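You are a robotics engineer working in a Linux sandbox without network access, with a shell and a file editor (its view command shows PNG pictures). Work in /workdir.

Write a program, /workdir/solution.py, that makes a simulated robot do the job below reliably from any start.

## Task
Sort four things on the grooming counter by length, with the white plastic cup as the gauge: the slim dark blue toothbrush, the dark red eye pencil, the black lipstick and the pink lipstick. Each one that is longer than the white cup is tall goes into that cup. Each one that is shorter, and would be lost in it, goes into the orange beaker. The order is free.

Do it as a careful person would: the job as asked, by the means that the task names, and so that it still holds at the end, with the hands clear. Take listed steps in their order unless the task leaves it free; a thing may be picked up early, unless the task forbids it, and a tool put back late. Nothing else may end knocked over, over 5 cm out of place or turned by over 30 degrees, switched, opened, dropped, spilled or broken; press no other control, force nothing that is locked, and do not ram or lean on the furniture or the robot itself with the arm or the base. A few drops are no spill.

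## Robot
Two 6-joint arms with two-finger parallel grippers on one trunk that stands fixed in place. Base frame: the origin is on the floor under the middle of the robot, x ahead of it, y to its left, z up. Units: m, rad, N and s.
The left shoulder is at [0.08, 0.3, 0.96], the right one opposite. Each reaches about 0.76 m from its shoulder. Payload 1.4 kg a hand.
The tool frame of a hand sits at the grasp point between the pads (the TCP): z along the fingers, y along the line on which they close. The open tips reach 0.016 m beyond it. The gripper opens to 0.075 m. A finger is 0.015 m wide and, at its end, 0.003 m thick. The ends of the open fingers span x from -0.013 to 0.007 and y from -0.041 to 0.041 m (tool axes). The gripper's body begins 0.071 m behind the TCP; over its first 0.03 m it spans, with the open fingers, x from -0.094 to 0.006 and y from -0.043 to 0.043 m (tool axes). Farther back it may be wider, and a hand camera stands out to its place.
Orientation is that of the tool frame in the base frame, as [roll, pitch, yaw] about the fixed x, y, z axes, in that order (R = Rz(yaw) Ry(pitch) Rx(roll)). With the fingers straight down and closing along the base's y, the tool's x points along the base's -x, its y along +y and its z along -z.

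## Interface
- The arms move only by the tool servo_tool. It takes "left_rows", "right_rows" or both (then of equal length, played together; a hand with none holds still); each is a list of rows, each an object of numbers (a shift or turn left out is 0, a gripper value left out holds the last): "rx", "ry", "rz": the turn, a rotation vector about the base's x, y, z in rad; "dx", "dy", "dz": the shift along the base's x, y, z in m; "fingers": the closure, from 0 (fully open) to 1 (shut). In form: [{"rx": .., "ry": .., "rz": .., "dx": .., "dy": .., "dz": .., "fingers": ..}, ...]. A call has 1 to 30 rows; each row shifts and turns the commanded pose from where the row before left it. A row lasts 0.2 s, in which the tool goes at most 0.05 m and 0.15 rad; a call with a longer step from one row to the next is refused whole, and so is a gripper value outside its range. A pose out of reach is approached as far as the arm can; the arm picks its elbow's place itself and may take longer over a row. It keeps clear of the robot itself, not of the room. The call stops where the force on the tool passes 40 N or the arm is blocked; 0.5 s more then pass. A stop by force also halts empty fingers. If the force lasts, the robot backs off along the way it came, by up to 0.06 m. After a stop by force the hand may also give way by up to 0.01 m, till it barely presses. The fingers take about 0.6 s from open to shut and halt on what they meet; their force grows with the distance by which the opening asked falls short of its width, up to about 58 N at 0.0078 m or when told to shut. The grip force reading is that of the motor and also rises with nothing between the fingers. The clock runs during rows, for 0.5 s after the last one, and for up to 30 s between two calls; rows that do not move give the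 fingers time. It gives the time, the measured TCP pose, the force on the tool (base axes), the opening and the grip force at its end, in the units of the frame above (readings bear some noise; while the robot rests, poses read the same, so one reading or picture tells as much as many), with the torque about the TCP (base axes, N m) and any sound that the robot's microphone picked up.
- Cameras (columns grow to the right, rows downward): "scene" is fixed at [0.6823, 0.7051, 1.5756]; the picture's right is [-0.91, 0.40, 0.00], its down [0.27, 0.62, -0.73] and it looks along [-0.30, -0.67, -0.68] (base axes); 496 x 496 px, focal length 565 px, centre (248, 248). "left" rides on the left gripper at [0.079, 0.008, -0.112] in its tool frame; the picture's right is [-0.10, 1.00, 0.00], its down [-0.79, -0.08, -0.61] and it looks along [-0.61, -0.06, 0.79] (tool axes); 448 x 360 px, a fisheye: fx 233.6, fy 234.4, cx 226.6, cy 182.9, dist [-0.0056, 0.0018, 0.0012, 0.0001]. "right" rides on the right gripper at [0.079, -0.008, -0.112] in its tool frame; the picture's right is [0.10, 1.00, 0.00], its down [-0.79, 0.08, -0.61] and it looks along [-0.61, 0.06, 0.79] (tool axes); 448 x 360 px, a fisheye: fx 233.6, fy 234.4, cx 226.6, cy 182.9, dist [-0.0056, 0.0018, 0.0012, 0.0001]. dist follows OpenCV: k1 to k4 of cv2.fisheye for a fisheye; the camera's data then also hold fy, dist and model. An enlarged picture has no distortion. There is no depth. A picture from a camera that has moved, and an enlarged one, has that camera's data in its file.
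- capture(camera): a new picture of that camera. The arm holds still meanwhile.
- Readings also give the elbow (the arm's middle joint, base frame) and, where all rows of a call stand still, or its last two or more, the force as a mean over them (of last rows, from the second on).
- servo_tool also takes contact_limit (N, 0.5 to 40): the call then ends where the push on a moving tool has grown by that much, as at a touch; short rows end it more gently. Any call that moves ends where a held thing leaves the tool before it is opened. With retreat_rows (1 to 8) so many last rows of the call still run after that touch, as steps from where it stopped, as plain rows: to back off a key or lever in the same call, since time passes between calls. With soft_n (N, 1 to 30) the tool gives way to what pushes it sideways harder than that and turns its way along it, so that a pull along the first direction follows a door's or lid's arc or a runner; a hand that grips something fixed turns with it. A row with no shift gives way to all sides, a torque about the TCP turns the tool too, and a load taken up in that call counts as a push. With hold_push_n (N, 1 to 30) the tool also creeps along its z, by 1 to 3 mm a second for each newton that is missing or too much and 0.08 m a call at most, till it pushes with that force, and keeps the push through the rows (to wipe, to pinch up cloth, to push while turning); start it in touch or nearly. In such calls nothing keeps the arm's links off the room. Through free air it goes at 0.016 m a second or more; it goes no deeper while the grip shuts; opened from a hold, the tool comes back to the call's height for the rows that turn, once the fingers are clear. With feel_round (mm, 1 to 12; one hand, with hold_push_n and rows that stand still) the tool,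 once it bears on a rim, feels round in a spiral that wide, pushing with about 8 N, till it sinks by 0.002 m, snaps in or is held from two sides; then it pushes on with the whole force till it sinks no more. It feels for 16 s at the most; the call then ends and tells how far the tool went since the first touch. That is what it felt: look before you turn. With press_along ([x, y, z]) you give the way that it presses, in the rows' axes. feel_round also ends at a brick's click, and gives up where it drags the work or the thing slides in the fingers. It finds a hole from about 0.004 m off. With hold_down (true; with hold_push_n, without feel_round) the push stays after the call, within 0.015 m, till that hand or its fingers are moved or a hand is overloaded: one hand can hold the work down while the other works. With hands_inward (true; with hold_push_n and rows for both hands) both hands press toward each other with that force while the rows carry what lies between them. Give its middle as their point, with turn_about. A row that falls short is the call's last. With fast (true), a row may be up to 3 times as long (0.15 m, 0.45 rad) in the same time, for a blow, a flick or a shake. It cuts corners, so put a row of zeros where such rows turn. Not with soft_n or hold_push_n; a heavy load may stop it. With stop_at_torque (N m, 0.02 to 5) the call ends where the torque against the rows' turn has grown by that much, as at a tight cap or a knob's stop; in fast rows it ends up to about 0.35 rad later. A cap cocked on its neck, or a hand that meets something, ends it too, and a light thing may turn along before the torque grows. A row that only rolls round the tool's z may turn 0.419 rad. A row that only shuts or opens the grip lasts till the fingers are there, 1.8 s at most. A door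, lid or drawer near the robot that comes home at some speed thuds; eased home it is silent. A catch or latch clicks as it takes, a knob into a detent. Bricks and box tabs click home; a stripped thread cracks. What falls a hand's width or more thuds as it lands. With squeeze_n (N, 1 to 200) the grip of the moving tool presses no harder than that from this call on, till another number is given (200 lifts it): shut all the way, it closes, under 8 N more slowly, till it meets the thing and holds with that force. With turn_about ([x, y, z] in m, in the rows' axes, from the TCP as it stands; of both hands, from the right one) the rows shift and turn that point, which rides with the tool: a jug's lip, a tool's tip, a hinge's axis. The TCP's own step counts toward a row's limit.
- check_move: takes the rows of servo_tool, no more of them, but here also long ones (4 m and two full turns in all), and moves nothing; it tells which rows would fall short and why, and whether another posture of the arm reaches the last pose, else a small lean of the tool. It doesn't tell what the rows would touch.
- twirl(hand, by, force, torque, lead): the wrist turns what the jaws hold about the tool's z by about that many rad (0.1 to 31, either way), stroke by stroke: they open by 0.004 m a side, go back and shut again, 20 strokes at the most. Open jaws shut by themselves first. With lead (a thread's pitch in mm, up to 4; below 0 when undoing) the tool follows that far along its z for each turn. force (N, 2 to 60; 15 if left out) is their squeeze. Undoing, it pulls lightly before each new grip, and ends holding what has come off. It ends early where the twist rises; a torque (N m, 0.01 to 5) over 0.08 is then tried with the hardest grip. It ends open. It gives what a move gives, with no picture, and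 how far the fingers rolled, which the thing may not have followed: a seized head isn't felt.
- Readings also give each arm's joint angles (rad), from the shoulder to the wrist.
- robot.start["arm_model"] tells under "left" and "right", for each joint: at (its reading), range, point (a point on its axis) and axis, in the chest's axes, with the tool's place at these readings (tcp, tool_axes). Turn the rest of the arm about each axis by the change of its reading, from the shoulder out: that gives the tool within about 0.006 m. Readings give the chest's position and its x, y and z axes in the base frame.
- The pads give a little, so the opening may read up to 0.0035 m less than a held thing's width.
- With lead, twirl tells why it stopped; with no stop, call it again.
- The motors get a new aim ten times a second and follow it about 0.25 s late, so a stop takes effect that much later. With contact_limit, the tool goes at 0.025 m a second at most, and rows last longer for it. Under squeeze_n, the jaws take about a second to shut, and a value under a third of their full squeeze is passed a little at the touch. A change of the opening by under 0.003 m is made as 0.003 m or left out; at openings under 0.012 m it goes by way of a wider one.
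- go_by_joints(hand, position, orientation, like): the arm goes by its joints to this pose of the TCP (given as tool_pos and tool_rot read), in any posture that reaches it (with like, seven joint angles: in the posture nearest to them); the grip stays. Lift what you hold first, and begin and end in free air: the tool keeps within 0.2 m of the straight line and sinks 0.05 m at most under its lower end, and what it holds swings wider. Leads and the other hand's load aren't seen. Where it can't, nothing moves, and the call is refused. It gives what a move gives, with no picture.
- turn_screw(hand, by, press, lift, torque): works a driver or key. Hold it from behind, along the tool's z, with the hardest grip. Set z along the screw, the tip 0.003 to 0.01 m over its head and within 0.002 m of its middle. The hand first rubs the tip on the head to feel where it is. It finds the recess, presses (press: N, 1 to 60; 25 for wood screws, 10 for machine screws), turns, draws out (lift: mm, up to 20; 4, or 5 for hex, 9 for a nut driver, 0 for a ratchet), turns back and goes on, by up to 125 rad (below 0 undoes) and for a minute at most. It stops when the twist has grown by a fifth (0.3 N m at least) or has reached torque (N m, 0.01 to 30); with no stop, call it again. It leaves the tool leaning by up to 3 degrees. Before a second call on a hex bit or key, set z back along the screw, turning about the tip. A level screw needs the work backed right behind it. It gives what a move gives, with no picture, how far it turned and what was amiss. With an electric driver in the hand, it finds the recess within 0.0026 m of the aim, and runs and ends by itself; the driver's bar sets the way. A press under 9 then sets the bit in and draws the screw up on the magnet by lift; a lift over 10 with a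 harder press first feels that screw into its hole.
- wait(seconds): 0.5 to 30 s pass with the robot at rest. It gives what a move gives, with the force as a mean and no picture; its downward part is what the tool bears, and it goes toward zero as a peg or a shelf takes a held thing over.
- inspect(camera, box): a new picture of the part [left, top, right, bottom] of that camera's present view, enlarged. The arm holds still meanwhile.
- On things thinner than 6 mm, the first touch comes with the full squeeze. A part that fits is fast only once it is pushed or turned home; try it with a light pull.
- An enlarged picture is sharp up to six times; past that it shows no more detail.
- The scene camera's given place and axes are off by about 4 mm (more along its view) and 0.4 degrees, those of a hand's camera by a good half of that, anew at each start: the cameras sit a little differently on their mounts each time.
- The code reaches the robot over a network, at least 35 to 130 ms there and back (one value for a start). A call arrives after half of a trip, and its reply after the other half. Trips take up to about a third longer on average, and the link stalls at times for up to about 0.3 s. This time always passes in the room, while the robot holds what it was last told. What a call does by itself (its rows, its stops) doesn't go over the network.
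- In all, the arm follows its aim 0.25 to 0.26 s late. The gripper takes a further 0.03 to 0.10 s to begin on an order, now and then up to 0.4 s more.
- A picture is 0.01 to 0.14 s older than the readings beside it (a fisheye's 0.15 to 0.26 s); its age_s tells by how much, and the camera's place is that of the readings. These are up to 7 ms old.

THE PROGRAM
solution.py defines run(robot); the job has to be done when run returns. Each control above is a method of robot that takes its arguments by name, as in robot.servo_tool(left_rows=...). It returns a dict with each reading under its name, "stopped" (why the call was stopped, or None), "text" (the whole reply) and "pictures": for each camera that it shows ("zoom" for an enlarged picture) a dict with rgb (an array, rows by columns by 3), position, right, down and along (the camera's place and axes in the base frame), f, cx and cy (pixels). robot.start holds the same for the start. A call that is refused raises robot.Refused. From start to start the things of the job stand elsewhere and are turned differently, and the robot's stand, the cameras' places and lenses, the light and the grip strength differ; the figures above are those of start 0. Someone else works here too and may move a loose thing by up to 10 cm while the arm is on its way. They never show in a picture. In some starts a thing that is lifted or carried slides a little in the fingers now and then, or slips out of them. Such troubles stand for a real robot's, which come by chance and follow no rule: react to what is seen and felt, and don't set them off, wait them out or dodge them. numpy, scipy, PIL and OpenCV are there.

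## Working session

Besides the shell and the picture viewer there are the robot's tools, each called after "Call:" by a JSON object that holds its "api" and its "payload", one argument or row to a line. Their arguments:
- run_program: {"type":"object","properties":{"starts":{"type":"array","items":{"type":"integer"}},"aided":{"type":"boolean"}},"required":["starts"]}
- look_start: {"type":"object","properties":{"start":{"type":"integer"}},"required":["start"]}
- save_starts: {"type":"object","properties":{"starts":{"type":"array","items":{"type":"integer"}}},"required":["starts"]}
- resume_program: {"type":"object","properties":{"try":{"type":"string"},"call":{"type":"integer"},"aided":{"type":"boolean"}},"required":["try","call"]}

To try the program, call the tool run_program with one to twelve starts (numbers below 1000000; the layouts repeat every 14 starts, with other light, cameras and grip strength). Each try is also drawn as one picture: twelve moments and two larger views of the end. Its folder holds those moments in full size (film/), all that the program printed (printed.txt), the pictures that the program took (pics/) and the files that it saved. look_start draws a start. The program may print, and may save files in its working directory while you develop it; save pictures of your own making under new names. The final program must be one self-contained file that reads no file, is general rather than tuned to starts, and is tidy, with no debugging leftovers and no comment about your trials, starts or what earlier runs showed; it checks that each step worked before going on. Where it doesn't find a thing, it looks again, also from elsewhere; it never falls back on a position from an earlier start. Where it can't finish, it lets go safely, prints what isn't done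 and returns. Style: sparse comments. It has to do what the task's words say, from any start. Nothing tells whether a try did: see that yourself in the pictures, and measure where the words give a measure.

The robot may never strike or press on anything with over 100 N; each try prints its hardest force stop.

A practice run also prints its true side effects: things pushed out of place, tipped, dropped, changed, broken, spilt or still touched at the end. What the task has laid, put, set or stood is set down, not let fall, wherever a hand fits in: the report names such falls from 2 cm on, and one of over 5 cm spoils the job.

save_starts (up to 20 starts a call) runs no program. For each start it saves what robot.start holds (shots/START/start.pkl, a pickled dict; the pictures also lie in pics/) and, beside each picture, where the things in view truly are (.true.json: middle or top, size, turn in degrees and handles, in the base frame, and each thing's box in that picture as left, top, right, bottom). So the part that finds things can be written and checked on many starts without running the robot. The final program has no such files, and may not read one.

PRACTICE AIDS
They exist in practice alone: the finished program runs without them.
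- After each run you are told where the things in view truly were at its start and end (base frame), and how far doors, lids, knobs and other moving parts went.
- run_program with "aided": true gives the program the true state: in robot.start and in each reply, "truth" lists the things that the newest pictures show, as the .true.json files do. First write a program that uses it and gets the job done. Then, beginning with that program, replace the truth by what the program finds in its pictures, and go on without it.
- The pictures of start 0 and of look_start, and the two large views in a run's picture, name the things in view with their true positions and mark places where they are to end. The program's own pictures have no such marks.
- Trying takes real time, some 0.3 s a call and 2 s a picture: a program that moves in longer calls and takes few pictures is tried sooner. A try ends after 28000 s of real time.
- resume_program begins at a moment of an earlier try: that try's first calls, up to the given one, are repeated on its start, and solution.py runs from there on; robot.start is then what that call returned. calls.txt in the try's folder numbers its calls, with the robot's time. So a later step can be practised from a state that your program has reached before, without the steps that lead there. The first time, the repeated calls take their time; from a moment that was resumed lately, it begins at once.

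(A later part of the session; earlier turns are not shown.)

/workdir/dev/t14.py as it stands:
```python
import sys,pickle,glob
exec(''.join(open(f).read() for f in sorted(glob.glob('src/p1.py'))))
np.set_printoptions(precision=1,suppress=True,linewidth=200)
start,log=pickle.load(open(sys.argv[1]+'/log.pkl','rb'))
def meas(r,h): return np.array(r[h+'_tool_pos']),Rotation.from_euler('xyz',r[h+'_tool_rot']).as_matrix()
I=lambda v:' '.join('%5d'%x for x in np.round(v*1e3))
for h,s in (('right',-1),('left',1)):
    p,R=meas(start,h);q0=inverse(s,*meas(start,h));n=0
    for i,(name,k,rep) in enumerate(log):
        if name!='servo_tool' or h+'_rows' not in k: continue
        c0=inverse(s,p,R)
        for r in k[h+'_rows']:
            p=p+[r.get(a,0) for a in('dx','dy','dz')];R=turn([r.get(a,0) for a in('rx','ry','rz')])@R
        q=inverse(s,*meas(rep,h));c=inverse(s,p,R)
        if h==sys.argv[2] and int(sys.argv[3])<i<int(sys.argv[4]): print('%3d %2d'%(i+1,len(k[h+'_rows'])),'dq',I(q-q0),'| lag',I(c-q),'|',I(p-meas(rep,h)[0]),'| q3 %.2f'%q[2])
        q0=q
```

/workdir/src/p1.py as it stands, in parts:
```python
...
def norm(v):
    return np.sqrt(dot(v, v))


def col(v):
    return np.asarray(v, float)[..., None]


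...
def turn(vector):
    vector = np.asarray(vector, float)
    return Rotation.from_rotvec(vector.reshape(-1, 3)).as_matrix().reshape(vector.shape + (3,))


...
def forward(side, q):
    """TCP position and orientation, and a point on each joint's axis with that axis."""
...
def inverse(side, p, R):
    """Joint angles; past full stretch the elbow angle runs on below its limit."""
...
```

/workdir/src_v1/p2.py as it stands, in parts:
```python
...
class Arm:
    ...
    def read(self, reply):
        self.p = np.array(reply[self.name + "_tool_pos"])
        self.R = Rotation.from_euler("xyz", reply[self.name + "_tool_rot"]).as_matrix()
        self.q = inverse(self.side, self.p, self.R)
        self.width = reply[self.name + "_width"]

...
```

View /tmp/a.jpg

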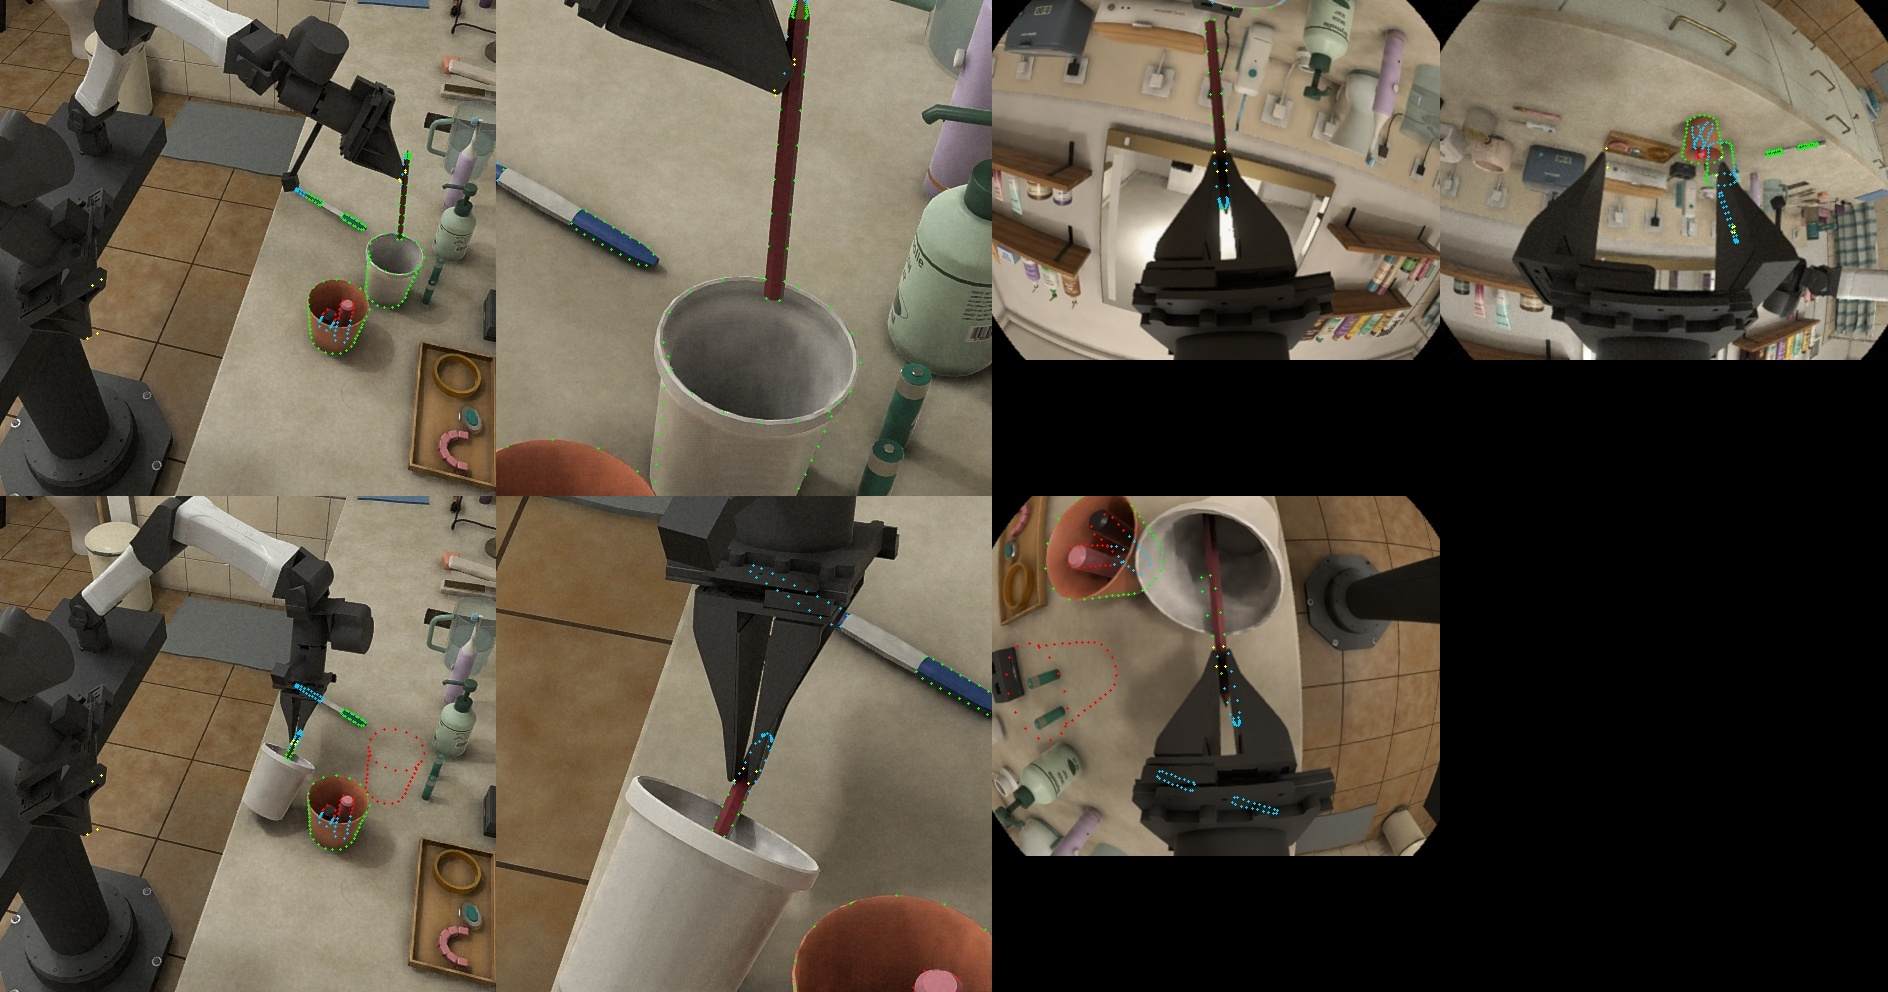

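```bash
cd /workdir && cat > dev/rep.py <<'E'
import sys,pickle
exec(open('src/p1.py').read())
start,log=pickle.load(open(sys.argv[1]+'/log.pkl','rb'))
for i in range(int(sys.argv[2]),int(sys.argv[3])+1):
    name,k,r=log[i-1]
    if name!='servo_tool': print(i,name);continue
    h='left' if 'left_rows' in k else 'right';rows=k[h+'_rows']
    d=np.sum([[x.get(a,0) for a in ('dx','dy','dz','rx','ry','rz')] for x in rows],0)
    print(i,h,len(rows),np.round(d*1e3).astype(int),[x['fingers'] for x in rows if 'fingers' in x],'->',r[h+'_tool_pos'],r[h+'_joint angles'],'w',r[h+'_width'],'F',r[h+'_wrist_force'],{a:b for a,b in r.items() if not a.startswith(('left_','right_','chest','pictures','clock')) and b is not None})
E
python3 dev/rep.py runs/007_start5 133 146; python3 dev/t14.py runs/007_start5 left 130 147
```

```text
133 left 30 [   69    24    69   608 -1179  -772] [] -> [0.5958, 0.1152, 1.006] [0.333, 0.529, 0.0, 1.271, 0.487, 1.747, 0.723] w 0.0062 F [0.3, 0.9, -1.2] {"left joints allow a turn about the tool's z of": [2.793, -1.222]}
134 left 16 [  73   -5   46  182 -276  -27] [] -> [0.666, 0.1075, 1.0641] [0.358, 0.67, 0.0, 1.016, 0.312, 1.887, 0.487] w 0.0062 F [-6.8, 2.2, -2.8] {"left joints allow a turn about the tool's z of": [2.443, -1.571]}
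135 capture
136 inspect
137 capture
138 capture
139 left 5 [ -4  -4  -4 -21 -30   9] [] -> [0.6649, 0.1055, 1.0482] [0.363, 0.658, 0.0, 1.101, 0.236, 1.895, 0.496] w 0.0062 F [12.7, -3.3, 2.8] {"left joints allow a turn about the tool's z of": [2.443, -1.571]}
140 left 3 [ 1  3  1 -5 -3 -2] [] -> [0.6643, 0.1065, 1.0467] [0.361, 0.651, 0.0, 1.121, 0.222, 1.89, 0.496] w 0.0062 F [5.9, -2.9, 0.9] {"left joints allow a turn about the tool's z of": [2.443, -1.571]}
141 left 3 [ 1 -4 -7 21 16 -2] [] -> [0.6646, 0.1049, 1.0477] [0.365, 0.654, 0.0, 1.114, 0.223, 1.895, 0.49] w 0.0062 F [-3.7, 1.6, -2.2] {"left joints allow a turn about the tool's z of": [2.443, -1.571]}
142 left 20 [  26   -9 -102   -4  290   11] [] -> [0.6859, 0.0954, 0.9265] [0.349, 1.222, 0.0, 0.309, 0.806, 1.843, 0.567] w 0.0062 F [5.4, -1.4, -1.3] {"left joints allow a turn about the tool's z of": [0.0, -1.396]}
143 left 6 [  5  -3  19 -20 -45  -3] [] -> [0.6969, 0.0913, 0.9852] [0.347, 1.152, 0.0, 0.297, 0.749, 1.838, 0.569] w 0.0062 F [-1.4, 1.0, 1.7] {"left joints allow a turn about the tool's z of": [0.0, -1.396]}
144 left 9 [ -8  -1 -39  46  82  -7] [] -> [0.7018, 0.09, 0.9723] [0.351, 1.192, 0.0, 0.269, 0.738, 1.854, 0.565] w 0.0062 F [-3.0, 2.2, 4.0] {'left hand out of reach, approached as far as the arm can': 'row 7 (row 7: the arm is stretched; short by 0.004 m and 0.017 rad)', "left joints allow a turn about the tool's z of": [0.0, 0.0]}
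145 left 17 [ -39   15   83   10 -215  -13] [] -> [0.6463, 0.1074, 0.9909] [0.37, 0.677, 0.0, 1.185, 0.284, 1.895, 0.497] w 0.0062 F [-3.5, 1.3, -3.8] {"left joints allow a turn about the tool's z of": [2.618, -1.571]}
146 left 30 [-109  -11  -79 -616  797  411] [] -> [0.5413, 0.0934, 0.938] [0.295, 0.677, 0.0, 1.161, 0.895, 1.477, 1.307] w 0.0062 F [-9.4, 2.5, -3.4] {"left joints allow a turn about the tool's z of": [3.491, -0.698]}
133 30 dq   117  -480   624  -994   596  -991 | lag     5   -16    14   -23     6    -3 |     0    -2     6 | q3 1.27
134 16 dq    25   141  -255  -175   141  -235 | lag    -3    16   -13     6    -3    -7 |     2     1    -5 | q3 1.02
139  5 dq     5   -12    86   -77     9     7 | lag     3   -13     9   -14     2     3 |    -1    -1     7 | q3 1.10
140  3 dq    -3    -7    19   -14    -7     1 | lag    -2   -11    -4    -6    -1     2 |     1     1    10 | q3 1.12
141  3 dq     4     5   -11     6     5    -5 | lag     3    11   -22     9     6    -5 |     2    -1     1 | q3 1.11
142 20 dq   -15   563  -795   576   -51    76 | lag    -3    13   -79    16    -4     8 |     6    -1    20 | q3 0.32
143  6 dq    -2   -82    13   -69    -7     2 | lag     0    76   -99    64    -1     7 |     0     0   -19 | q3 0.33
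144  9 dq     4    51   -49    -1    18    -3 | lag     5    81   -60   108    -8    -1 |   -13     0   -45 | q3 0.28
145 17 dq    19  -511   905  -447    41   -68 | lag     4    -5   -40    10     8    -1 |     4    -3    19 | q3 1.18
146 30 dq   -76     1   -25   612  -417   809 | lag    -7    23   -10     6   -23     1 |     0     0    -7 | q3 1.16
147 20 dq   -61   255  -364   437  -283   480 | lag   -10    -5    10   -12   -27   -14 |     1     1     3 | q3 0.80
```

```bash
cd /workdir && sed -n '/PLAN.*eye/,$p' runs/007_start7/trace.txt | cut -c1-250 | head -32; for s in 9 11 12; do echo == $s; grep -v glide runs/007_start$s/trace.txt | awk '/PLAN.*black/{f=1} f' | grep -A9 -m1 INSERT | cut -c1-200; done
```

```text
[70 127s] PLAN 3.7s eye pencil right D c=2.4 a=103 spin=-5 s=101 drop=4 lean=24
[71 140s]   glide r [468 -46 952] err [1.2 1.6 1. ]  F [-5.3, -4.1, -2.3]
[74 140s] look10 0.8s 
[78 150s]   glide r [471 -38 876] err [-0.   1.4  0.6]  F [-6.3, -2.8, -0.6]
[79 152s]   glide r [471 -38 865] err [0.7 0.3 1.8]  F [-1.4, -0.3, 2.9]
[80 156s]   shut w=7.2 f=18.5 [468.  -37.9 867.2]
[81 158s]   glide r [468 -38 879] err [ 2.5  0.2 -0.1]  F [-2.3, -0.4, -1.2]
[82 162s] REPLY stopped in row 16 (right hand): the held thing left the tool; the commanded pose is now the measured one {}
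[82 162s]   glide r [468 -46 963] err [-1.  -0.2 -1.6] STOPPED stopped in row 16 (right hand): the held thing left the tool; the commanded pose is now the measured one F [0.9, 1.0, 0.7]
[82 162s] PICK False
[84 165s]   glide r [ 464  -54 1045] err [  9.    9.6 -41.9] STOPPED None F [-0.3, 0.8, -0.6]
[85 172s]   glide r [ 350 -240 1100] err [-8.6 -7.2 -3.6]  F [1.8, 1.0, 2.2]
[90 173s] look11 3.9s eye@[ 767 -155  854] el0 az-68 x1.01 sc0.25
[90 173s] PLAN 2.4s eye pencil right Rs c=168.6 a=70 spin=-26 s=47 to=[550.   57.4] turn=136
[90 173s] PLAN 1.2s toothbrush left D c=3.2 a=102 spin=-3 s=125 drop=2 lean=20
[92 190s]   glide l [477 360 952] err [ 2.4  0.5 -1.9]  F [-5.2, -0.7, -2.2]
[95 190s] look12 0.7s eye?@[ 767 -155  854] el0 az-68 x1.01 sc0.24
[97 196s]   glide l [477 368 875] err [-0.4 -0.7  0.9]  F [-0.5, -0.6, 1.7]
[98 198s]   glide l [477 368 864] err [-0.7 -0.2  0.4]  F [2.4, -0.5, 3.0]
[99 200s]   glide l [477 368 861] err [-0.4 -0.6  3.1]  F [1.7, 0.0, 4.9]
[100 206s]   shut w=9.6 f=16.0 [467.9 365.7 865. ]
[101 208s]   glide l [468 366 877] err [ 6.4  0.8 -5.3]  F [-0.8, 1.0, -2.1]
[102 211s]   glide l [473 359 956] err [2.6 2.  1.6]  F [-1.2, 1.2, -2.7]
[105 211s] look13 0.6s eye?@[ 767 -155  854] el0 az-68 x1.01 sc0.24; too<lef>@[481 330 948] el1 az99 x1.02 sc0.81 inhand a=101 s=125 y=0.2 w=9.3
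[105 211s] PICK True
[105 211s]   insertion c=1.9 drop=2 lean=24 foot=[-19.1  -3.8]
[107 224s]   glide l [ 678  148 1081] err [-0.4  2.  -1.7]  F [-5.9, 2.3, -1.9]
[111 224s] look14 2.4s eye?@[ 767 -155  854] el0 az-68 x1.01 sc0.24; too<lef>@[ 671  146 1045] el60 az6 x1.02 sc0.59 inhand a=99 s=125 y=0.5 w=9.3
[111 224s]   insertion c=1.9 drop=2 lean=25 foot=[-20.2  -1.7]
[114 232s]   glide l [ 688  142 1078] err [ 0.1 -0.1 -0.2]  F [-1.7, -0.4, -1.1]
[116 239s]   glide l [651 148 974] err [-0.5 -1.3 -0.4]  F [5.3, -2.1, -0.9]
[118 242s]   glide l [ 618  155 1034] err [2.2 1.6 1.6]  F [3.4, -1.1, -0.2]
== 9
[64 123s] INSERT True
[70 128s] look9 2.9s bla@[627  67 860] el0 az43 x1.01 sc0.62
[70 128s] PLAN 3.0s black lipstick left Rs c=47.5 a=69 spin=18 s=23 to=[ 452.6 -180.1] turn=-105
[70 128s] PLAN 2.4s black lipstick left Rs c=45.3 a=67 spin=16 s=58 to=[425.6  53. ] turn=-163
[70 128s] PLAN 1.2s eye pencil right D c=2.9 a=95 spin=-6 s=103 drop=3 lean=21
[74 144s] look10 0.7s 
[80 161s]   shut w=7.0 f=34.4 [ 462.  -149.5  867.8]
[85 167s] look11 0.9s eye<rig>@[ 462 -188  945] el1 az89 x1.03 sc0.73 inhand a=94 s=105 y=-0.3 w=7.0
[85 167s] PICK True
[85 167s]   insertion c=2.0 drop=2 lean=20 foot=[-16.  13.]
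== 11
[61 122s] INSERT True
[67 128s] look9 3.8s bla@[ 668 -169  860] el0 az23 x1.00 sc0.28
[67 128s] PLAN 3.4s black lipstick right R c=50.8 a=130 spin=3 s=47 to=[510.3 360.7] turn=-89
[67 128s] PLAN 2.0s black lipstick right R c=51.1 a=131 spin=3 s=48 to=[ 618.7 -189.1] turn=55
[67 128s] PLAN 1.0s eye pencil right D c=2.2 a=71 spin=1 s=103 drop=2 lean=10
[72 148s] look10 0.8s bla?@[ 668 -169  860] el0 az23 x1.00 sc0.26
[78 163s]   shut w=7.2 f=33.1 [ 499.8 -118.1  868.5]
[83 169s] look11 1.3s bla?@[ 668 -169  860] el0 az23 x1.00 sc0.25; eye<rig>@[ 520 -141  937] el-5 az140 x1.04 sc0.90 inhand a=75 s=105 y=-0.4 w=7.2
[83 169s] PICK True
[83 169s]   insertion c=1.4 drop=2 lean=19 foot=[  4.5 -17.8]
== 12
[64 122s] INSERT True
[70 127s] look9 2.5s bla@[448 284 860] el0 az-90 x1.02 sc0.18
[70 127s] PLAN 3.1s black lipstick left Ds c=4.5 a=82 spin=-2 s=63 drop=21 lean=6
[75 142s] look10 0.8s 
[80 156s]   shut w=0.3 f=0.2 [452.  309.9 867.8]
[80 156s] PICK False
[89 171s] look11 2.1s bla@[448 284 860] el0 az-90 x1.03 sc0.27
[89 171s] PLAN 3.3s black lipstick left Ds c=4.3 a=72 spin=-2 s=59 drop=19 lean=4
[94 186s] look12 0.6s 
[100 202s]   shut w=0.0 f=32.7 [450.2 308.8 867.3]
```

```bash
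cd /workdir && grep -H "REPLY\|STOPPED" runs/007_*/trace.txt | grep -v "start[15]/" | cut -c10-200; echo; grep -H "inhand" runs/007_*/trace.txt | grep -v "start[15]/" | sed -E 's/runs.007_start//; s/.trace.txt:\[[0-9]+ [0-9]+s\]//; s/(look[0-9]+) .*(pin|bla|eye|too)<(lef|rig)>.*inhand/\1 \2/' | awk '{k=$1; if(k!=p) printf "\n%s: ",k; p=k; printf "%s %s %s %s| ",$3,$4,$5,$7}'; echo; python3 dev/rep.py runs/007_start7 79 85 | cut -c1-250
```

```text
start7/trace.txt:[82 162s] REPLY stopped in row 16 (right hand): the held thing left the tool; the commanded pose is now the measured one {}
start7/trace.txt:[82 162s]   glide r [468 -46 963] err [-1.  -0.2 -1.6] STOPPED stopped in row 16 (right hand): the held thing left the tool; the commanded pose is now the measured one F [0.9
start7/trace.txt:[84 165s]   glide r [ 464  -54 1045] err [  9.    9.6 -41.9] STOPPED None F [-0.3, 0.8, -0.6]


10: pin a=60 s=55 w=18.6| pin a=57 s=56 w=18.6| bla a=53 s=58 w=20.3| bla a=69 s=57 w=20.3| eye a=68 s=113 w=7.0| eye a=71 s=120 w=7.0| eye a=72 s=119 w=7.0| eye a=68 s=118 w=7.0| too a=-65 s=118 w=8.9| too a=-68 s=115 w=8.9| too a=74 s=125 w=9.7| too a=69 s=127 w=9.7| 
11: pin a=45 s=64 w=19.0| pin a=44 s=65 w=19.0| bla a=54 s=62 w=20.6| bla a=58 s=62 w=20.6| eye a=75 s=105 w=7.2| eye a=65 s=110 w=7.2| too a=-72 s=121 w=8.8| too a=-72 s=117 w=8.8| too a=71 s=131 w=9.6| too a=79 s=129 w=9.6| 
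12: pin a=35 s=63 w=20.0| pin a=34 s=63 w=20.0| bla a=43 s=64 w=20.8| bla a=45 s=64 w=20.8| eye a=82 s=110 w=6.4| eye a=82 s=112 w=6.4| too a=-77 s=110 w=9.0| too a=-78 s=115 w=8.8| too a=75 s=119 w=9.0| too a=75 s=120 w=9.0| 
2: pin a=38 s=59 w=18.6| pin a=35 s=60 w=18.6| bla a=55 s=55 w=19.1| bla a=57 s=56 w=19.1| eye a=-62 s=78 w=7.0| eye a=-62 s=80 w=7.0| eye a=70 s=114 w=7.0| eye a=71 s=130 w=7.0| eye a=69 s=118 w=7.0| too a=-75 s=134 w=9.0| too a=-71 s=133 w=9.0| too a=74 s=123 w=9.6| too a=80 s=122 w=9.6| 
3: pin a=63 s=62 w=20.3| pin a=62 s=62 w=20.3| bla a=55 s=60 w=19.9| bla a=56 s=60 w=19.9| eye a=76 s=113 w=6.1| eye a=77 s=114 w=6.1| too a=107 s=114 w=9.0| too a=87 s=120 w=9.2| too a=87 s=120 w=9.2| 
4: pin a=57 s=63 w=18.5| pin a=57 s=64 w=18.5| bla a=56 s=61 w=19.8| bla a=56 s=61 w=19.8| eye a=-54 s=93 w=6.9| eye a=-53 s=96 w=6.9| eye a=70 s=105 w=7.3| eye a=73 s=113 w=7.3| too a=-70 s=108 w=8.9| too a=-72 s=113 w=8.9| too a=77 s=114 w=9.2| too a=76 s=116 w=9.2| 
6: pin a=38 s=53 w=18.8| pin a=44 s=53 w=18.8| bla a=56 s=61 w=20.6| bla a=60 s=61 w=20.6| eye a=110 s=94 w=7.1| eye a=102 s=102 w=7.1| too a=-61 s=122 w=9.4| too a=-63 s=130 w=9.4| too a=69 s=128 w=9.2| too a=68 s=129 w=9.2| 
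7: pin a=49 s=58 w=20.8| pin a=40 s=60 w=20.8| bla a=53 s=55 w=18.6| bla a=50 s=55 w=18.6| too a=101 s=125 w=9.3| too a=99 s=125 w=9.3| 
8: pin a=45 s=58 w=18.4| pin a=45 s=60 w=18.4| bla a=59 s=60 w=20.6| bla a=63 s=60 w=20.6| eye a=112 s=111 w=7.0| eye a=112 s=112 w=7.0| too a=-68 s=105 w=9.2| too a=-69 s=120 w=9.2| too a=-59 s=141 w=8.9| too a=-44 s=147 w=8.9| too a=66 s=126 w=9.5| too a=68 s=125 w=9.5| 
9: pin a=40 s=68 w=18.7| pin a=39 s=67 w=18.7| bla a=28 s=61 w=21.1| bla a=31 s=60 w=20.7| eye a=94 s=105 w=7.0| eye a=95 s=111 w=7.0| too a=61 s=132 w=9.7| too a=60 s=134 w=9.7| 
79 right 6 [ -3   0 -15  -8  -3 -11] [] -> [0.4667, -0.0292, 0.8688] [0.599, 0.77, 0.0, 1.192, 0.939, 1.382, -1.012] w 0.0347 F [-1.4, -0.3, 2.9] {"right joints allow a turn about the tool's z of": [3.142, -1.047]}
80 right 3 [0 0 0 0 0 0] [1.0] -> [0.4629, -0.0291, 0.8696] [0.602, 0.759, 0.0, 1.206, 0.939, 1.382, -1.004] w 0.0072 F [-4.0, -1.4, 3.4] {"right joints allow a turn about the tool's z of": [3.142, -1.047]}
81 right 6 [  5  -1  28  21 -20   3] [] -> [0.4668, -0.0308, 0.8823] [0.593, 0.757, 0.0, 1.161, 0.981, 1.379, -1.009] w 0.0072 F [-2.3, -0.4, -1.2] {"right joints allow a turn about the tool's z of": [3.142, -1.047]}
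82 right 16 [ -4  -9  72 -15  20   2] [] -> [0.4626, -0.039, 0.9642] [0.586, 0.738, 0.0, 0.864, 1.302, 1.379, -1.025] w 0.0002 F [0.9, 1.0, 0.7] {'stopped': 'stopped in row 16 (right hand): the held thing left the tool; the commanded pose is now the 
83 right 2 [0 0 0 0 0 0] [0.7413333333333333] -> [0.4625, -0.0388, 0.9641] [0.586, 0.738, 0.0, 0.864, 1.302, 1.379, -1.025] w 0.0192 F [1.0, 0.2, 0.0] {"right joints allow a turn about the tool's z of": [3.142, -0.873], 'heard': 'thud'}
84 right 11 [-14 -18  69  -4   9   2] [] -> [0.469, -0.0378, 1.0066] [0.581, 0.812, 0.0, 0.564, 1.487, 1.379, -1.028] w 0.0192 F [-0.3, 0.8, -0.6] {'right hand out of reach, approached as far as the arm can': 'row 6 (row 6: joint 4 at its end (1 is a
85 right 29 [ -127  -202    97   449   -58 -1153] [] -> [0.3379, -0.2462, 1.1] [0.108, -0.243, 0.0, 1.618, 1.18, 1.365, -0.241] w 0.0192 F [1.8, 1.0, 2.2] {"right joints allow a turn about the tool's z of": [2.443, -1.92]}
```

```bash
cd /workdir && cat > dev/stack.py <<'E'
import cv2,numpy as np,sys
a=[cv2.imread(f) for f in sys.argv[1:]]
w=max(x.shape[1] for x in a)
cv2.imwrite('/tmp/a.jpg',np.vstack([cv2.copyMakeBorder(x,0,0,0,w-x.shape[1],0) for x in a]))
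E
python3 dev/stack.py runs/007_start9/look09.jpg runs/007_start12/look09.jpg runs/007_start7/look10.jpg
```

```text
(no output)
```

View /tmp/a.jpg

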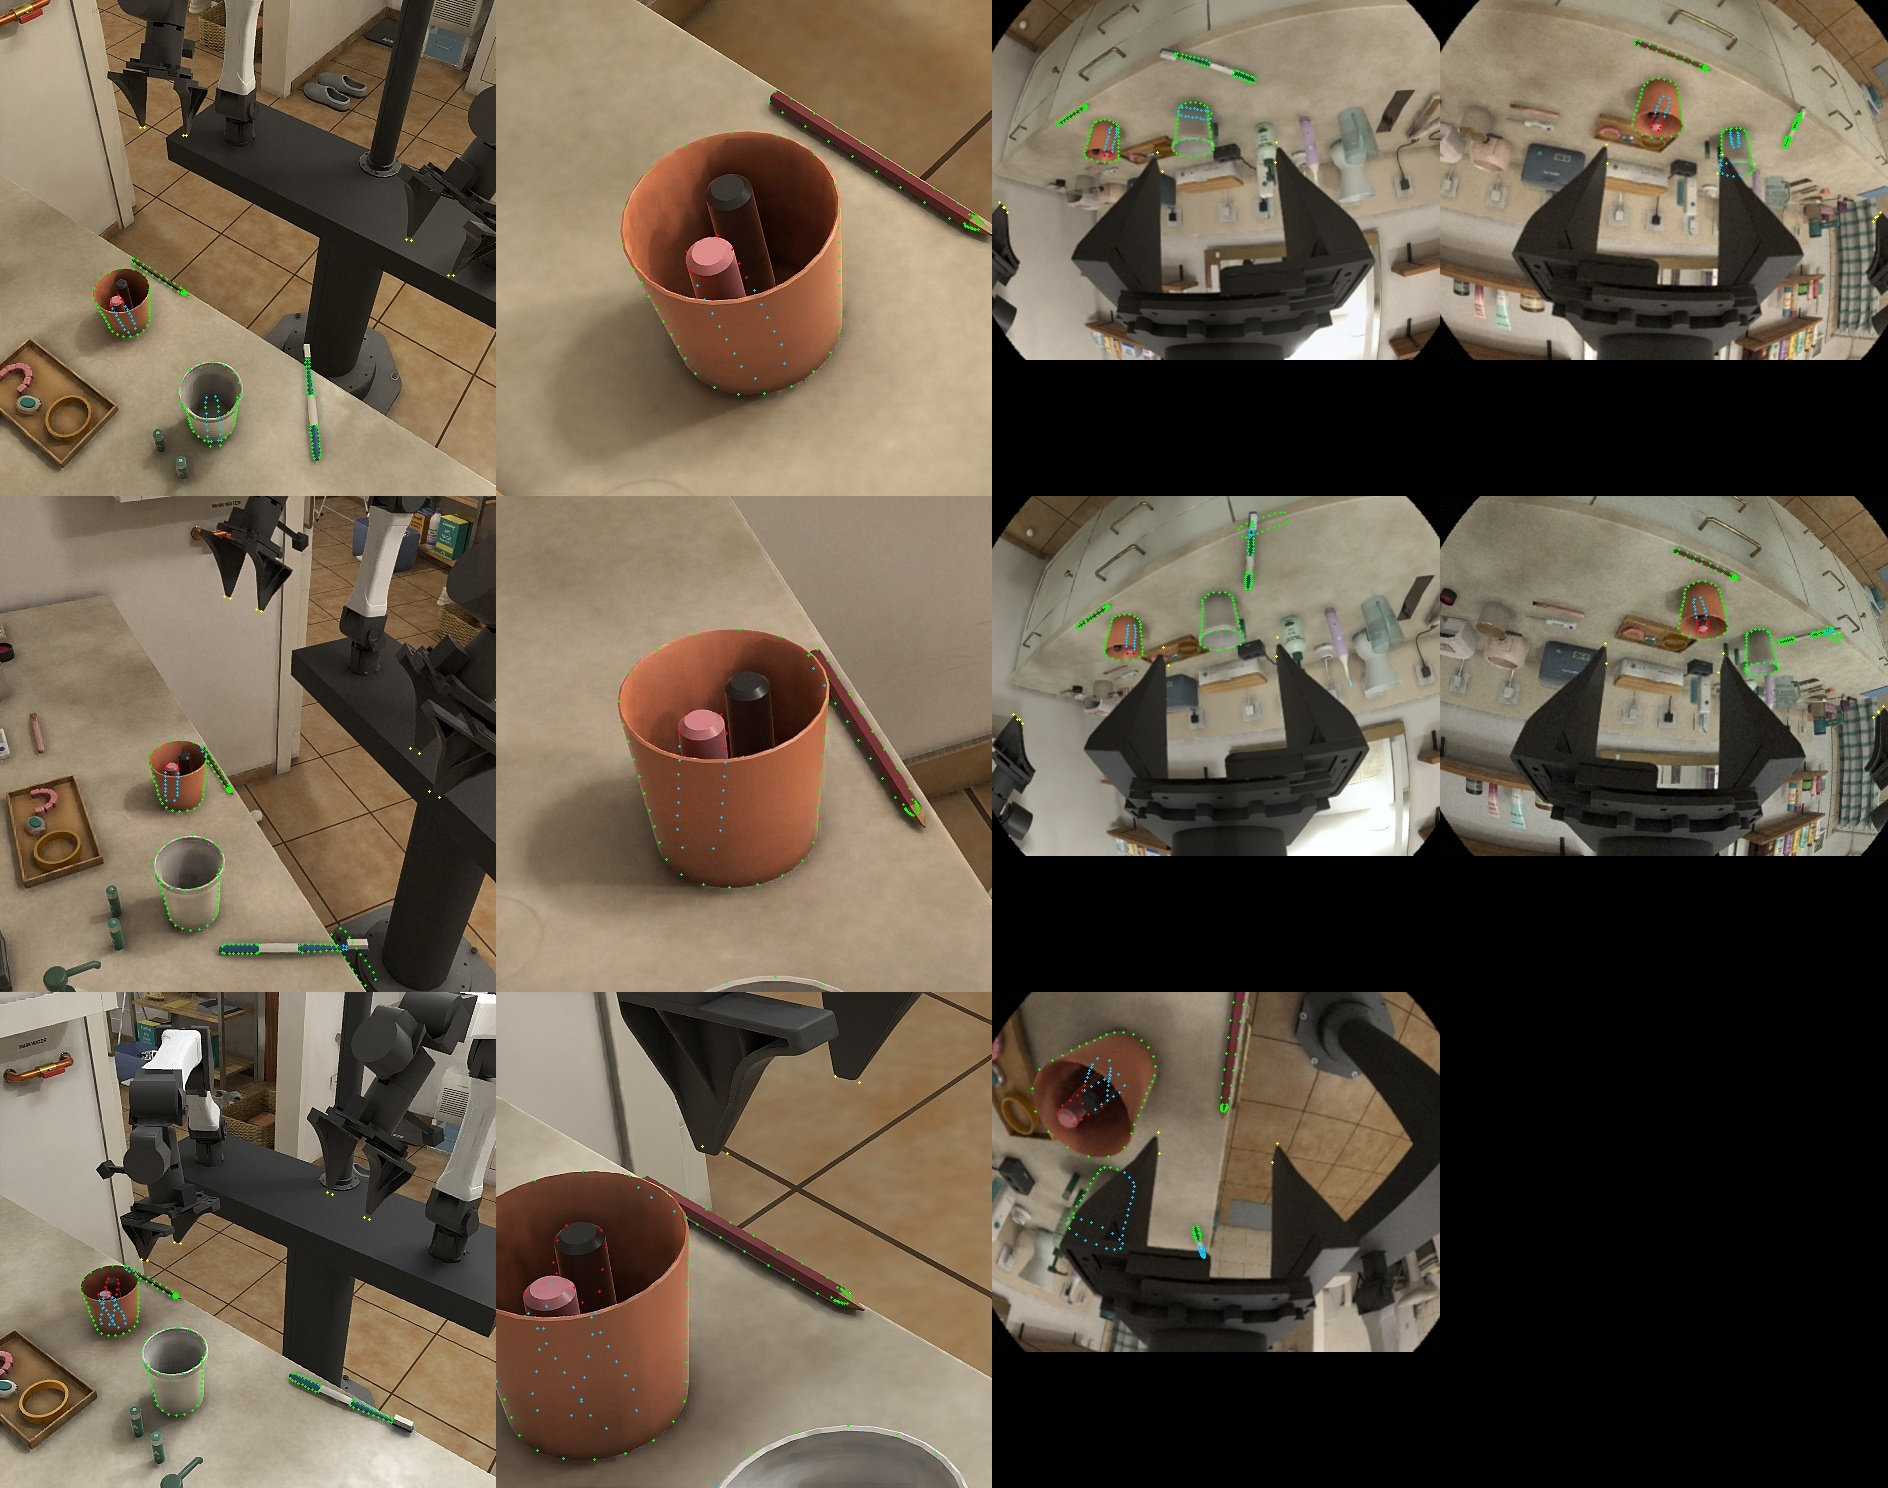

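```bash
cd /workdir && cat > dev/lag.py <<'E'
import sys,pickle,glob
exec(open('src/p1.py').read())
def meas(r,h): return np.array(r[h+'_tool_pos']),Rotation.from_euler('xyz',r[h+'_tool_rot']).as_matrix()
out=[]
for f in sorted(glob.glob('runs/00[67]_*/log.pkl')):
    start,log=pickle.load(open(f,'rb'))
    for h,s in (('right',-1),('left',1)):
        p,R=meas(start,h);seq=[];t=0
        for i,(name,k,rep) in enumerate(log[:260]):
            if name!='servo_tool' or h+'_rows' not in k: continue
            P=[];RR=[]
            for r in k[h+'_rows']:
                p=p+[r.get(a,0) for a in('dx','dy','dz')];R=turn([r.get(a,0) for a in('rx','ry','rz')])@R
                P.append(p);RR.append(R)
            if rep['stopped'] or any('out of reach' in a for a in rep): break
            seq.append((i+1,inverse(s,np.array(P),np.array(RR)),inverse(s,*meas(rep,h)),rep['clock']))
        out.append((f.split('/')[1],s,inverse(s,*meas(start,h)),seq))
    del log
pickle.dump(out,open('/tmp/lag.pkl','wb'))
E
python3 dev/lag.py; cat > dev/lag2.py <<'E'
import pickle
exec(open('src/p1.py').read())
from scipy.optimize import minimize
np.set_printoptions(precision=1,suppress=True,linewidth=200)
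data=pickle.load(open('/tmp/lag.pkl','rb'))
def sim(d):
    rows=[]
    for n,(name,s,q0,seq) in enumerate(data):
        m=q0.copy()
        for i,C,q,t in seq:
            for c in C: m=np.clip(m,c-d,c+d)
            rows.append(np.r_[n,s,i,len(C),C[-1],(C[-1]-m)/d,q])
    return np.array(rows)
for d in ([3.3,12,8,7,4,5],[2,6,4,4,2,2],[1,1,1,1,1,1],[5,16,12,10,6,7]):
    T=sim(np.array(d)/1e3);c,w,q=T[:,4:10],T[:,10:16],T[:,16:22]
    p=np.array([forward(s,x)[0] for s,x in zip(T[:,1],q)])
    ok=(q[:,2]>.65)&(p[:,2]>.9)
    lag=(c-q)*1e3
    print(d,ok.sum())
    for j in range(6):
        A=np.c_[np.ones(ok.sum()),w[ok,j]];k=np.linalg.lstsq(A,lag[ok,j],rcond=None)[0];r=lag[ok,j]-A@k
        ids=T[ok,0];rm=r-np.array([r[ids==i].mean() for i in ids])
        print('  j%d'%(j+1),k,'res %.1f within-run %.1f'%(r.std(),rm.std()),'ac %.2f'%np.corrcoef(r[1:],r[:-1])[0,1])
E
python3 dev/lag2.py
```

```text
[3.3, 12, 8, 7, 4, 5] 934
  j1 [0.  2.9] res 2.4 within-run 2.1 ac 0.47
  j2 [-1.  12.1] res 6.0 within-run 5.6 ac 0.47
  j3 [-1.6  7.6] res 8.6 within-run 7.6 ac 0.48
  j4 [-1.1  5.9] res 7.2 within-run 6.4 ac 0.42
  j5 [-0.2  3.7] res 3.8 within-run 3.4 ac 0.41
  j6 [0.  4.2] res 3.2 within-run 2.9 ac 0.41
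[2, 6, 4, 4, 2, 2] 934
  j1 [0.  2.9] res 2.4 within-run 2.1 ac 0.47
  j2 [-1.  12.1] res 6.0 within-run 5.6 ac 0.47
  j3 [-1.6  7.6] res 8.6 within-run 7.6 ac 0.48
  j4 [-1.1  5.9] res 7.1 within-run 6.4 ac 0.42
  j5 [-0.2  3.8] res 3.8 within-run 3.4 ac 0.42
  j6 [0.  4.2] res 3.2 within-run 2.9 ac 0.40
[1, 1, 1, 1, 1, 1] 934
  j1 [0.  2.9] res 2.4 within-run 2.1 ac 0.47
  j2 [-1.  12.1] res 6.1 within-run 5.7 ac 0.45
  j3 [-1.6  7.6] res 8.6 within-run 7.6 ac 0.48
  j4 [-1.1  6. ] res 7.1 within-run 6.4 ac 0.41
  j5 [-0.2  3.9] res 3.8 within-run 3.4 ac 0.42
  j6 [0.  4.3] res 3.1 within-run 2.9 ac 0.40
[5, 16, 12, 10, 6, 7] 934
  j1 [0. 3.] res 2.4 within-run 2.0 ac 0.48
  j2 [-1.1 12.3] res 6.1 within-run 5.7 ac 0.48
  j3 [-1.5  7.8] res 8.6 within-run 7.6 ac 0.48
  j4 [-1.1  6.1] res 7.1 within-run 6.4 ac 0.41
  j5 [-0.2  4.1] res 3.7 within-run 3.3 ac 0.44
  j6 [-0.   4.4] res 3.1 within-run 2.8 ac 0.41
```

```bash
cd /workdir && cat >> dev/lag2.py <<'E'
print('-----')
d=np.array([3,12,8,6,4,4.2])/1e3
T=sim(d);c,w,q=T[:,4:10],T[:,10:16],T[:,16:22]
pm=np.array([forward(s,x)[0] for s,x in zip(T[:,1],q)]);pp=np.array([forward(s,x)[0] for s,x in zip(T[:,1],c-w*d)])
e=(pm-pp)*1e3
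step=np.r_[0,norm(np.diff(pp,axis=0))]*1e3
ok=(q[:,2]>.65)&(pm[:,2]>.9)
for nm,m in (('all',ok),('big',ok&(step>30)),('mid',ok&(step>6)&(step<30)),('small',ok&(step<6)&(step>.3)),('still',ok&(step<.3)),('stretch .5-.65',(q[:,2]<.65)&(q[:,2]>.5)&(pm[:,2]>.9)),('<.5',(q[:,2]<.5)&(pm[:,2]>.9))):
    i=np.where(m)[0];i=i[i>0]
    print(nm,len(i),'mean',e[i].mean(0),'sd',e[i].std(0),'diff sd',(e[i]-e[i-1]).std(0),'corr z %.2f'%np.corrcoef(e[i,2],e[i-1,2])[0,1],'p95',np.percentile(abs(e[i]),95,0))
# regress on posture
i=np.where(ok&(step>6))[0]
r=np.hypot(pm[:,0]-.06,pm[:,1]-.3*T[:,1])
dq=np.vstack([np.zeros(6),np.diff(c,axis=0)])
ids=T[:,0];mean=np.array([e[(ids==k)&ok,2].mean() for k in ids])
for nm,A in (('reach',np.c_[r]),('way',w),('way*reach',np.c_[w,w*col(r),r]),('dq',np.c_[w,w*col(r),r,np.tanh(dq/.2)]),('run',np.c_[mean])):
    A=np.c_[np.ones(len(i)),A[i]];k=np.linalg.lstsq(A,e[i,2],rcond=None)[0];print(nm,'%.2f'%(e[i,2]-A@k).std(),k)
for k in np.unique(ids): m=(ids==k)&ok&(step>6);print(data[int(k)][0],data[int(k)][1],m.sum(),'%.1f %.1f'%(e[m,2].mean(),e[m,2].std()),'j2 d %.1f j3 d %.1f'%tuple(np.polyfit(w[m,j],(c-q)[m,j]*1e3,1)[0] for j in (1,2)))
E
python3 dev/lag2.py | sed -n '/-----/,$p'
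```

```text
-----
all 933 mean [-0.4  0.  -1.4] sd [1.4 0.9 2.8] diff sd [1.6 1.  3.1] corr z 0.46 p95 [2.6 1.8 5.8]
big 485 mean [-0.4  0.1 -1.1] sd [1.1 0.9 2.1] diff sd [1.7 1.1 3.3] corr z 0.19 p95 [2.2 1.7 4.5]
mid 82 mean [ 0.  -0.1 -1.8] sd [2.6 0.9 5.7] diff sd [1.6 1.1 4.1] corr z 0.69 p95 [2.2 1.7 7.5]
small 151 mean [-0.6 -0.  -3.1] sd [0.9 0.9 2.8] diff sd [1.1 0.9 2.5] corr z 0.57 p95 [2.1 1.6 7.8]
still 215 mean [-0.3  0.  -0.8] sd [1.8 1.  2. ] diff sd [1.7 0.6 2.4] corr z 0.64 p95 [3.4 1.8 4.3]
stretch .5-.65 45 mean [-0.2  0.3 -0.7] sd [0.9 1.1 3.6] diff sd [0.9 1.3 4.4] corr z 0.11 p95 [1.8 2.  8.1]
<.5 20 mean [-0.5  0.3 -0.9] sd [ 1.7  1.2 10.4] diff sd [ 2.9  1.4 14.7] corr z -0.35 p95 [ 3.5  2.4 25.8]
reach 2.83 [ 1.8 -6.1]
way 2.85 [-1.3  0.   0.4  0.2  0.4 -0.6  0.2]
way*reach 2.56 [ 1.3 -1.1 -3.2 -0.2 -0.5  1.  -1.   2.4  7.4  0.1  1.3 -3.1  2.5 -6. ]
dq 2.55 [ 1.3 -1.2 -3.1 -0.2 -0.5  0.7 -0.9  2.7  7.3  0.   1.5 -2.9  2.5 -6.  -0.2 -0.1  0.  -0.3  0.5 -0.2]
run 2.86 [0.2 1. ]
006_start0 -1 22 -0.6 2.2 j2 d 13.9 j3 d 10.2
006_start0 1 25 -1.7 2.2 j2 d 11.3 j3 d 6.7
007_start1 -1 27 -1.4 1.9 j2 d 13.4 j3 d 9.7
007_start1 1 29 1.2 8.7 j2 d 13.5 j3 d 8.6
007_start10 -1 30 -1.7 2.1 j2 d 13.8 j3 d 8.0
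007_start10 1 17 -0.4 2.0 j2 d 11.1 j3 d 4.2
007_start11 -1 24 -1.8 1.3 j2 d 12.3 j3 d 9.6
007_start11 1 17 -1.7 1.5 j2 d 10.7 j3 d 7.7
007_start12 -1 34 -1.3 2.4 j2 d 12.7 j3 d 9.1
007_start12 1 31 -0.9 1.3 j2 d 11.9 j3 d 6.0
007_start2 -1 24 -1.6 1.6 j2 d 12.5 j3 d 10.3
007_start2 1 26 -1.1 2.2 j2 d 13.1 j3 d 10.0
007_start3 -1 8 -1.6 1.0 j2 d 11.6 j3 d 1.2
007_start3 1 27 -1.5 2.6 j2 d 13.3 j3 d 6.1
007_start4 -1 23 -1.7 3.1 j2 d 13.1 j3 d 7.8
007_start4 1 24 -1.2 1.9 j2 d 12.9 j3 d 9.5
007_start5 -1 26 -1.9 1.8 j2 d 14.1 j3 d 9.3
007_start5 1 7 -1.2 1.1 j2 d 13.5 j3 d 11.8
007_start6 -1 30 -1.8 2.1 j2 d 12.6 j3 d 7.8
007_start6 1 8 -1.3 3.8 j2 d 8.3 j3 d 7.6
007_start7 -1 21 -1.7 1.5 j2 d 11.8 j3 d 7.2
007_start7 1 11 -0.9 1.9 j2 d 10.6 j3 d 10.7
007_start8 -1 28 -1.9 2.7 j2 d 13.3 j3 d 8.3
007_start8 1 11 -0.9 1.4 j2 d 14.4 j3 d 5.1
007_start9 -1 26 -0.6 2.0 j2 d 12.3 j3 d 9.7
007_start9 1 11 -1.2 2.4 j2 d 10.6 j3 d 6.2
```

```bash
cd /workdir && grep -H "PICK None\|PICK False" runs/007_*/trace.txt | grep -v "start1/\|start12/" | cut -c10-80 | head -12; echo; sed -n '1,22p' runs/007_start2/trace.txt | cut -c1-200; echo; sed -n '/look9 /,/look11/p' runs/007_start5/trace.txt | cut -c1-200; grep -h "look" runs/007_start{3,4,6,8,10,11}/trace.txt | grep -v "look1 " | grep "whi.\?@\|ora.\?@" | cut -c1-200
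```

```text
start5/trace.txt:[80 154s] PICK False
start5/trace.txt:[182 376s] PICK False
start5/trace.txt:[426 931s] PICK False
start7/trace.txt:[82 162s] PICK False
start8/trace.txt:[80 156s] PICK False

[1 2s]   glide l [377 301 967] err [-0.2 -0.3 -0.8]  F [0.9, 0.7, -1.4]
[2 6s]   glide l [ 350  240 1100] err [-1.1  1.8  1.6]  F [0.2, 1.6, -2.3]
[3 8s]   glide r [ 379 -302  967] err [-0.8  0.3 -0. ]  F [-0.4, -1.0, -2.8]
[4 12s]   glide r [ 350 -240 1100] err [ 1.9 -1.2 -1.4]  F [-2.8, -0.8, -3.6]
[7 12s] look1 4.9s whi@[690 116 899] el90 az40 x1.01 sc0.59; ora@[632 -56 891] el90 az19 x1.02 sc0.88; pin@[561   1 886] el90 az-125 x1.00 sc0.94; bla@[ 631 -189  886] el90 az-176 x1.01 sc0.92; eye@[ 
[7 12s] edge [461.8   5.4]
[7 12s] PLAN 2.6s pink lipstick right D c=1.1 a=38 spin=-9 s=58 drop=2 lean=-6
[8 25s]   glide r [538  -8 987] err [-2.5 -0.4  1.7]  F [-5.7, -3.9, -3.0]
[11 25s] look2 0.8s too@[508 211 855] el0 az148 x1.03 sc0.82
[15 33s]   glide r [557   1 909] err [-1.8 -0.2 -0.8]  F [0.9, 0.7, -1.3]
[16 37s]   shut w=18.6 f=16.2 [555.9   0.5 910.5]
[17 39s]   glide r [556   1 922] err [ 0.5  1.1 -1.1]  F [-5.6, -3.9, -3.1]
[18 43s]   glide r [536  -6 999] err [ 2.2 -3.1 -2.8]  F [1.5, 0.3, -1.4]
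[21 43s] look3 1.1s ora@[ 687 -120  891] el90 az23 x1.02 sc0.85; pin<rig>@[540  -7 972] el89 az-81 x0.99 sc0.88 inhand a=38 s=59 y=0.2 w=18.6
[21 43s] PICK True
[21 43s]   insertion c=1.4 drop=3 lean=-11 foot=[16.6  7.5]
[22 50s]   glide r [ 659 -144 1009] err [-1.2  0.2  1.7]  F [-7.4, -1.3, -2.5]
[26 50s] look4 1.5s pin<rig>@[ 667 -139  990] el67 az-159 x0.99 sc0.85 inhand a=35 s=60 y=-0.0 w=18.6
[26 50s]   insertion c=1.5 drop=2 lean=-14 foot=[16.7  6.6]
[27 54s]   glide r [ 657 -148 1011] err [ 0.5  0.5 -0.2]  F [-6.1, -1.7, -2.7]
[29 60s]   glide r [ 692 -120  917] err [ 0.  -0.9  0.2]  F [-9.6, -3.1, -1.3]
[31 64s]   glide r [ 667 -128  990] err [ 1.3  0.1 -2.7]  F [4.1, 2.1, -0.1]

[70 128s] look9 3.2s bla<ora>@[608 -36 890] el66 az-80 x1.00 sc0.71
[70 128s] PLAN 1.7s eye pencil right D c=4.1 a=103 spin=-10 s=109 drop=5 lean=14
[71 139s]   glide r [ 537 -146  951] err [-1.4 -0.5  0. ]  F [-2.1, -0.9, 0.4]
[74 139s] look10 0.7s 
[78 149s]   glide r [ 545 -140  876] err [ 3.5  0.2 -1.3]  F [0.3, 0.4, -1.3]
[79 151s]   glide r [ 545 -140  865] err [1.8 1.7 4.7]  F [4.3, 1.8, 3.3]
[80 154s]   shut w=0.0 f=27.3 [ 545.6 -138.3  869.3]
[80 154s] PICK False
[82 158s]   glide r [ 537 -144  953] err [-2.   0.7  0.2]  F [-5.2, -1.2, -2.4]
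[83 164s]   glide r [ 350 -240 1100] err [-0.5  2.   2.2]  F [2.5, 0.9, 2.6]
[88 165s] look11 2.5s eye@[ 600 -195  854] el0 az68 x1.04 sc0.85
[40 79s] look5 2.6s pin<ora>@[713 -35 892] el88 az-52 x0.99 sc0.84
[72 137s] look9 3.0s bla<ora>@[691 -25 892] el71 az118 x1.00 sc0.48
[106 210s] look13 3.8s eye<whi>@[689 173 912] el57 az-21 x1.03 sc0.67
[142 277s] look18 3.2s too<whi>@[701 161 935] el58 az-44 x1.01 sc0.64
[39 71s] look5 2.4s pin<ora>@[ 706 -115  893] el81 az97 x1.00 sc0.74
[67 123s] look9 3.2s bla<ora>@[ 687 -127  892] el78 az169 x1.01 sc0.58
[127 247s] look17 2.8s eye<whi>@[704  58 913] el57 az29 x1.04 sc0.76
[189 374s] look25 3.3s too<whi>@[669  62 951] el70 az-143 x1.03 sc0.52
[38 70s] look5 3.1s pin<ora>@[645 -40 892] el79 az-77 x1.01 sc0.80
[71 127s] look9 3.1s bla<ora>@[631 -54 892] el72 az-142 x1.02 sc0.44
[105 196s] look13 2.8s eye<whi>@[637 151 915] el63 az63 x1.01 sc0.53
[165 317s] look21 2.8s too<whi>@[609 130 946] el65 az157 x1.04 sc0.38
[38 72s] look5 3.1s pin<ora>@[628  26 892] el76 az19 x0.99 sc0.69
[70 130s] look9 3.2s bla<ora>@[610   8 892] el76 az-117 x1.00 sc0.33
[122 233s] look15 3.2s eye<whi>@[619 193 913] el56 az30 x1.04 sc0.78
[219 432s] look27 3.4s too<whi>@[632 211 940] el58 az54 x1.04 sc0.75
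[37 70s] look5 3.3s pin<ora>@[653 -33 893] el83 az31 x1.01 sc0.79
[70 131s] look9 2.6s bla<ora>@[646 -42 890] el69 az-156 x1.03 sc0.67
[114 215s] look15 3.2s eye<whi>@[666 126 912] el58 az-148 x1.05 sc0.82
[179 348s] look23 2.7s too<whi>@[706 146 945] el64 az48 x1.04 sc0.23
[36 69s] look5 3.2s pin<ora>@[ 649 -140  893] el63 az-43 x1.01 sc0.78
[100 204s] look13 3.6s bla?@[ 666 -164  860] el0 az-164 x1.00 sc0.26; eye<whi>@[602  61 923] el80 az22 x1.04 sc0.66
[162 332s] look21 3.4s too<whi>@[583  28 953] el70 az-93 x1.07 sc0.40
```

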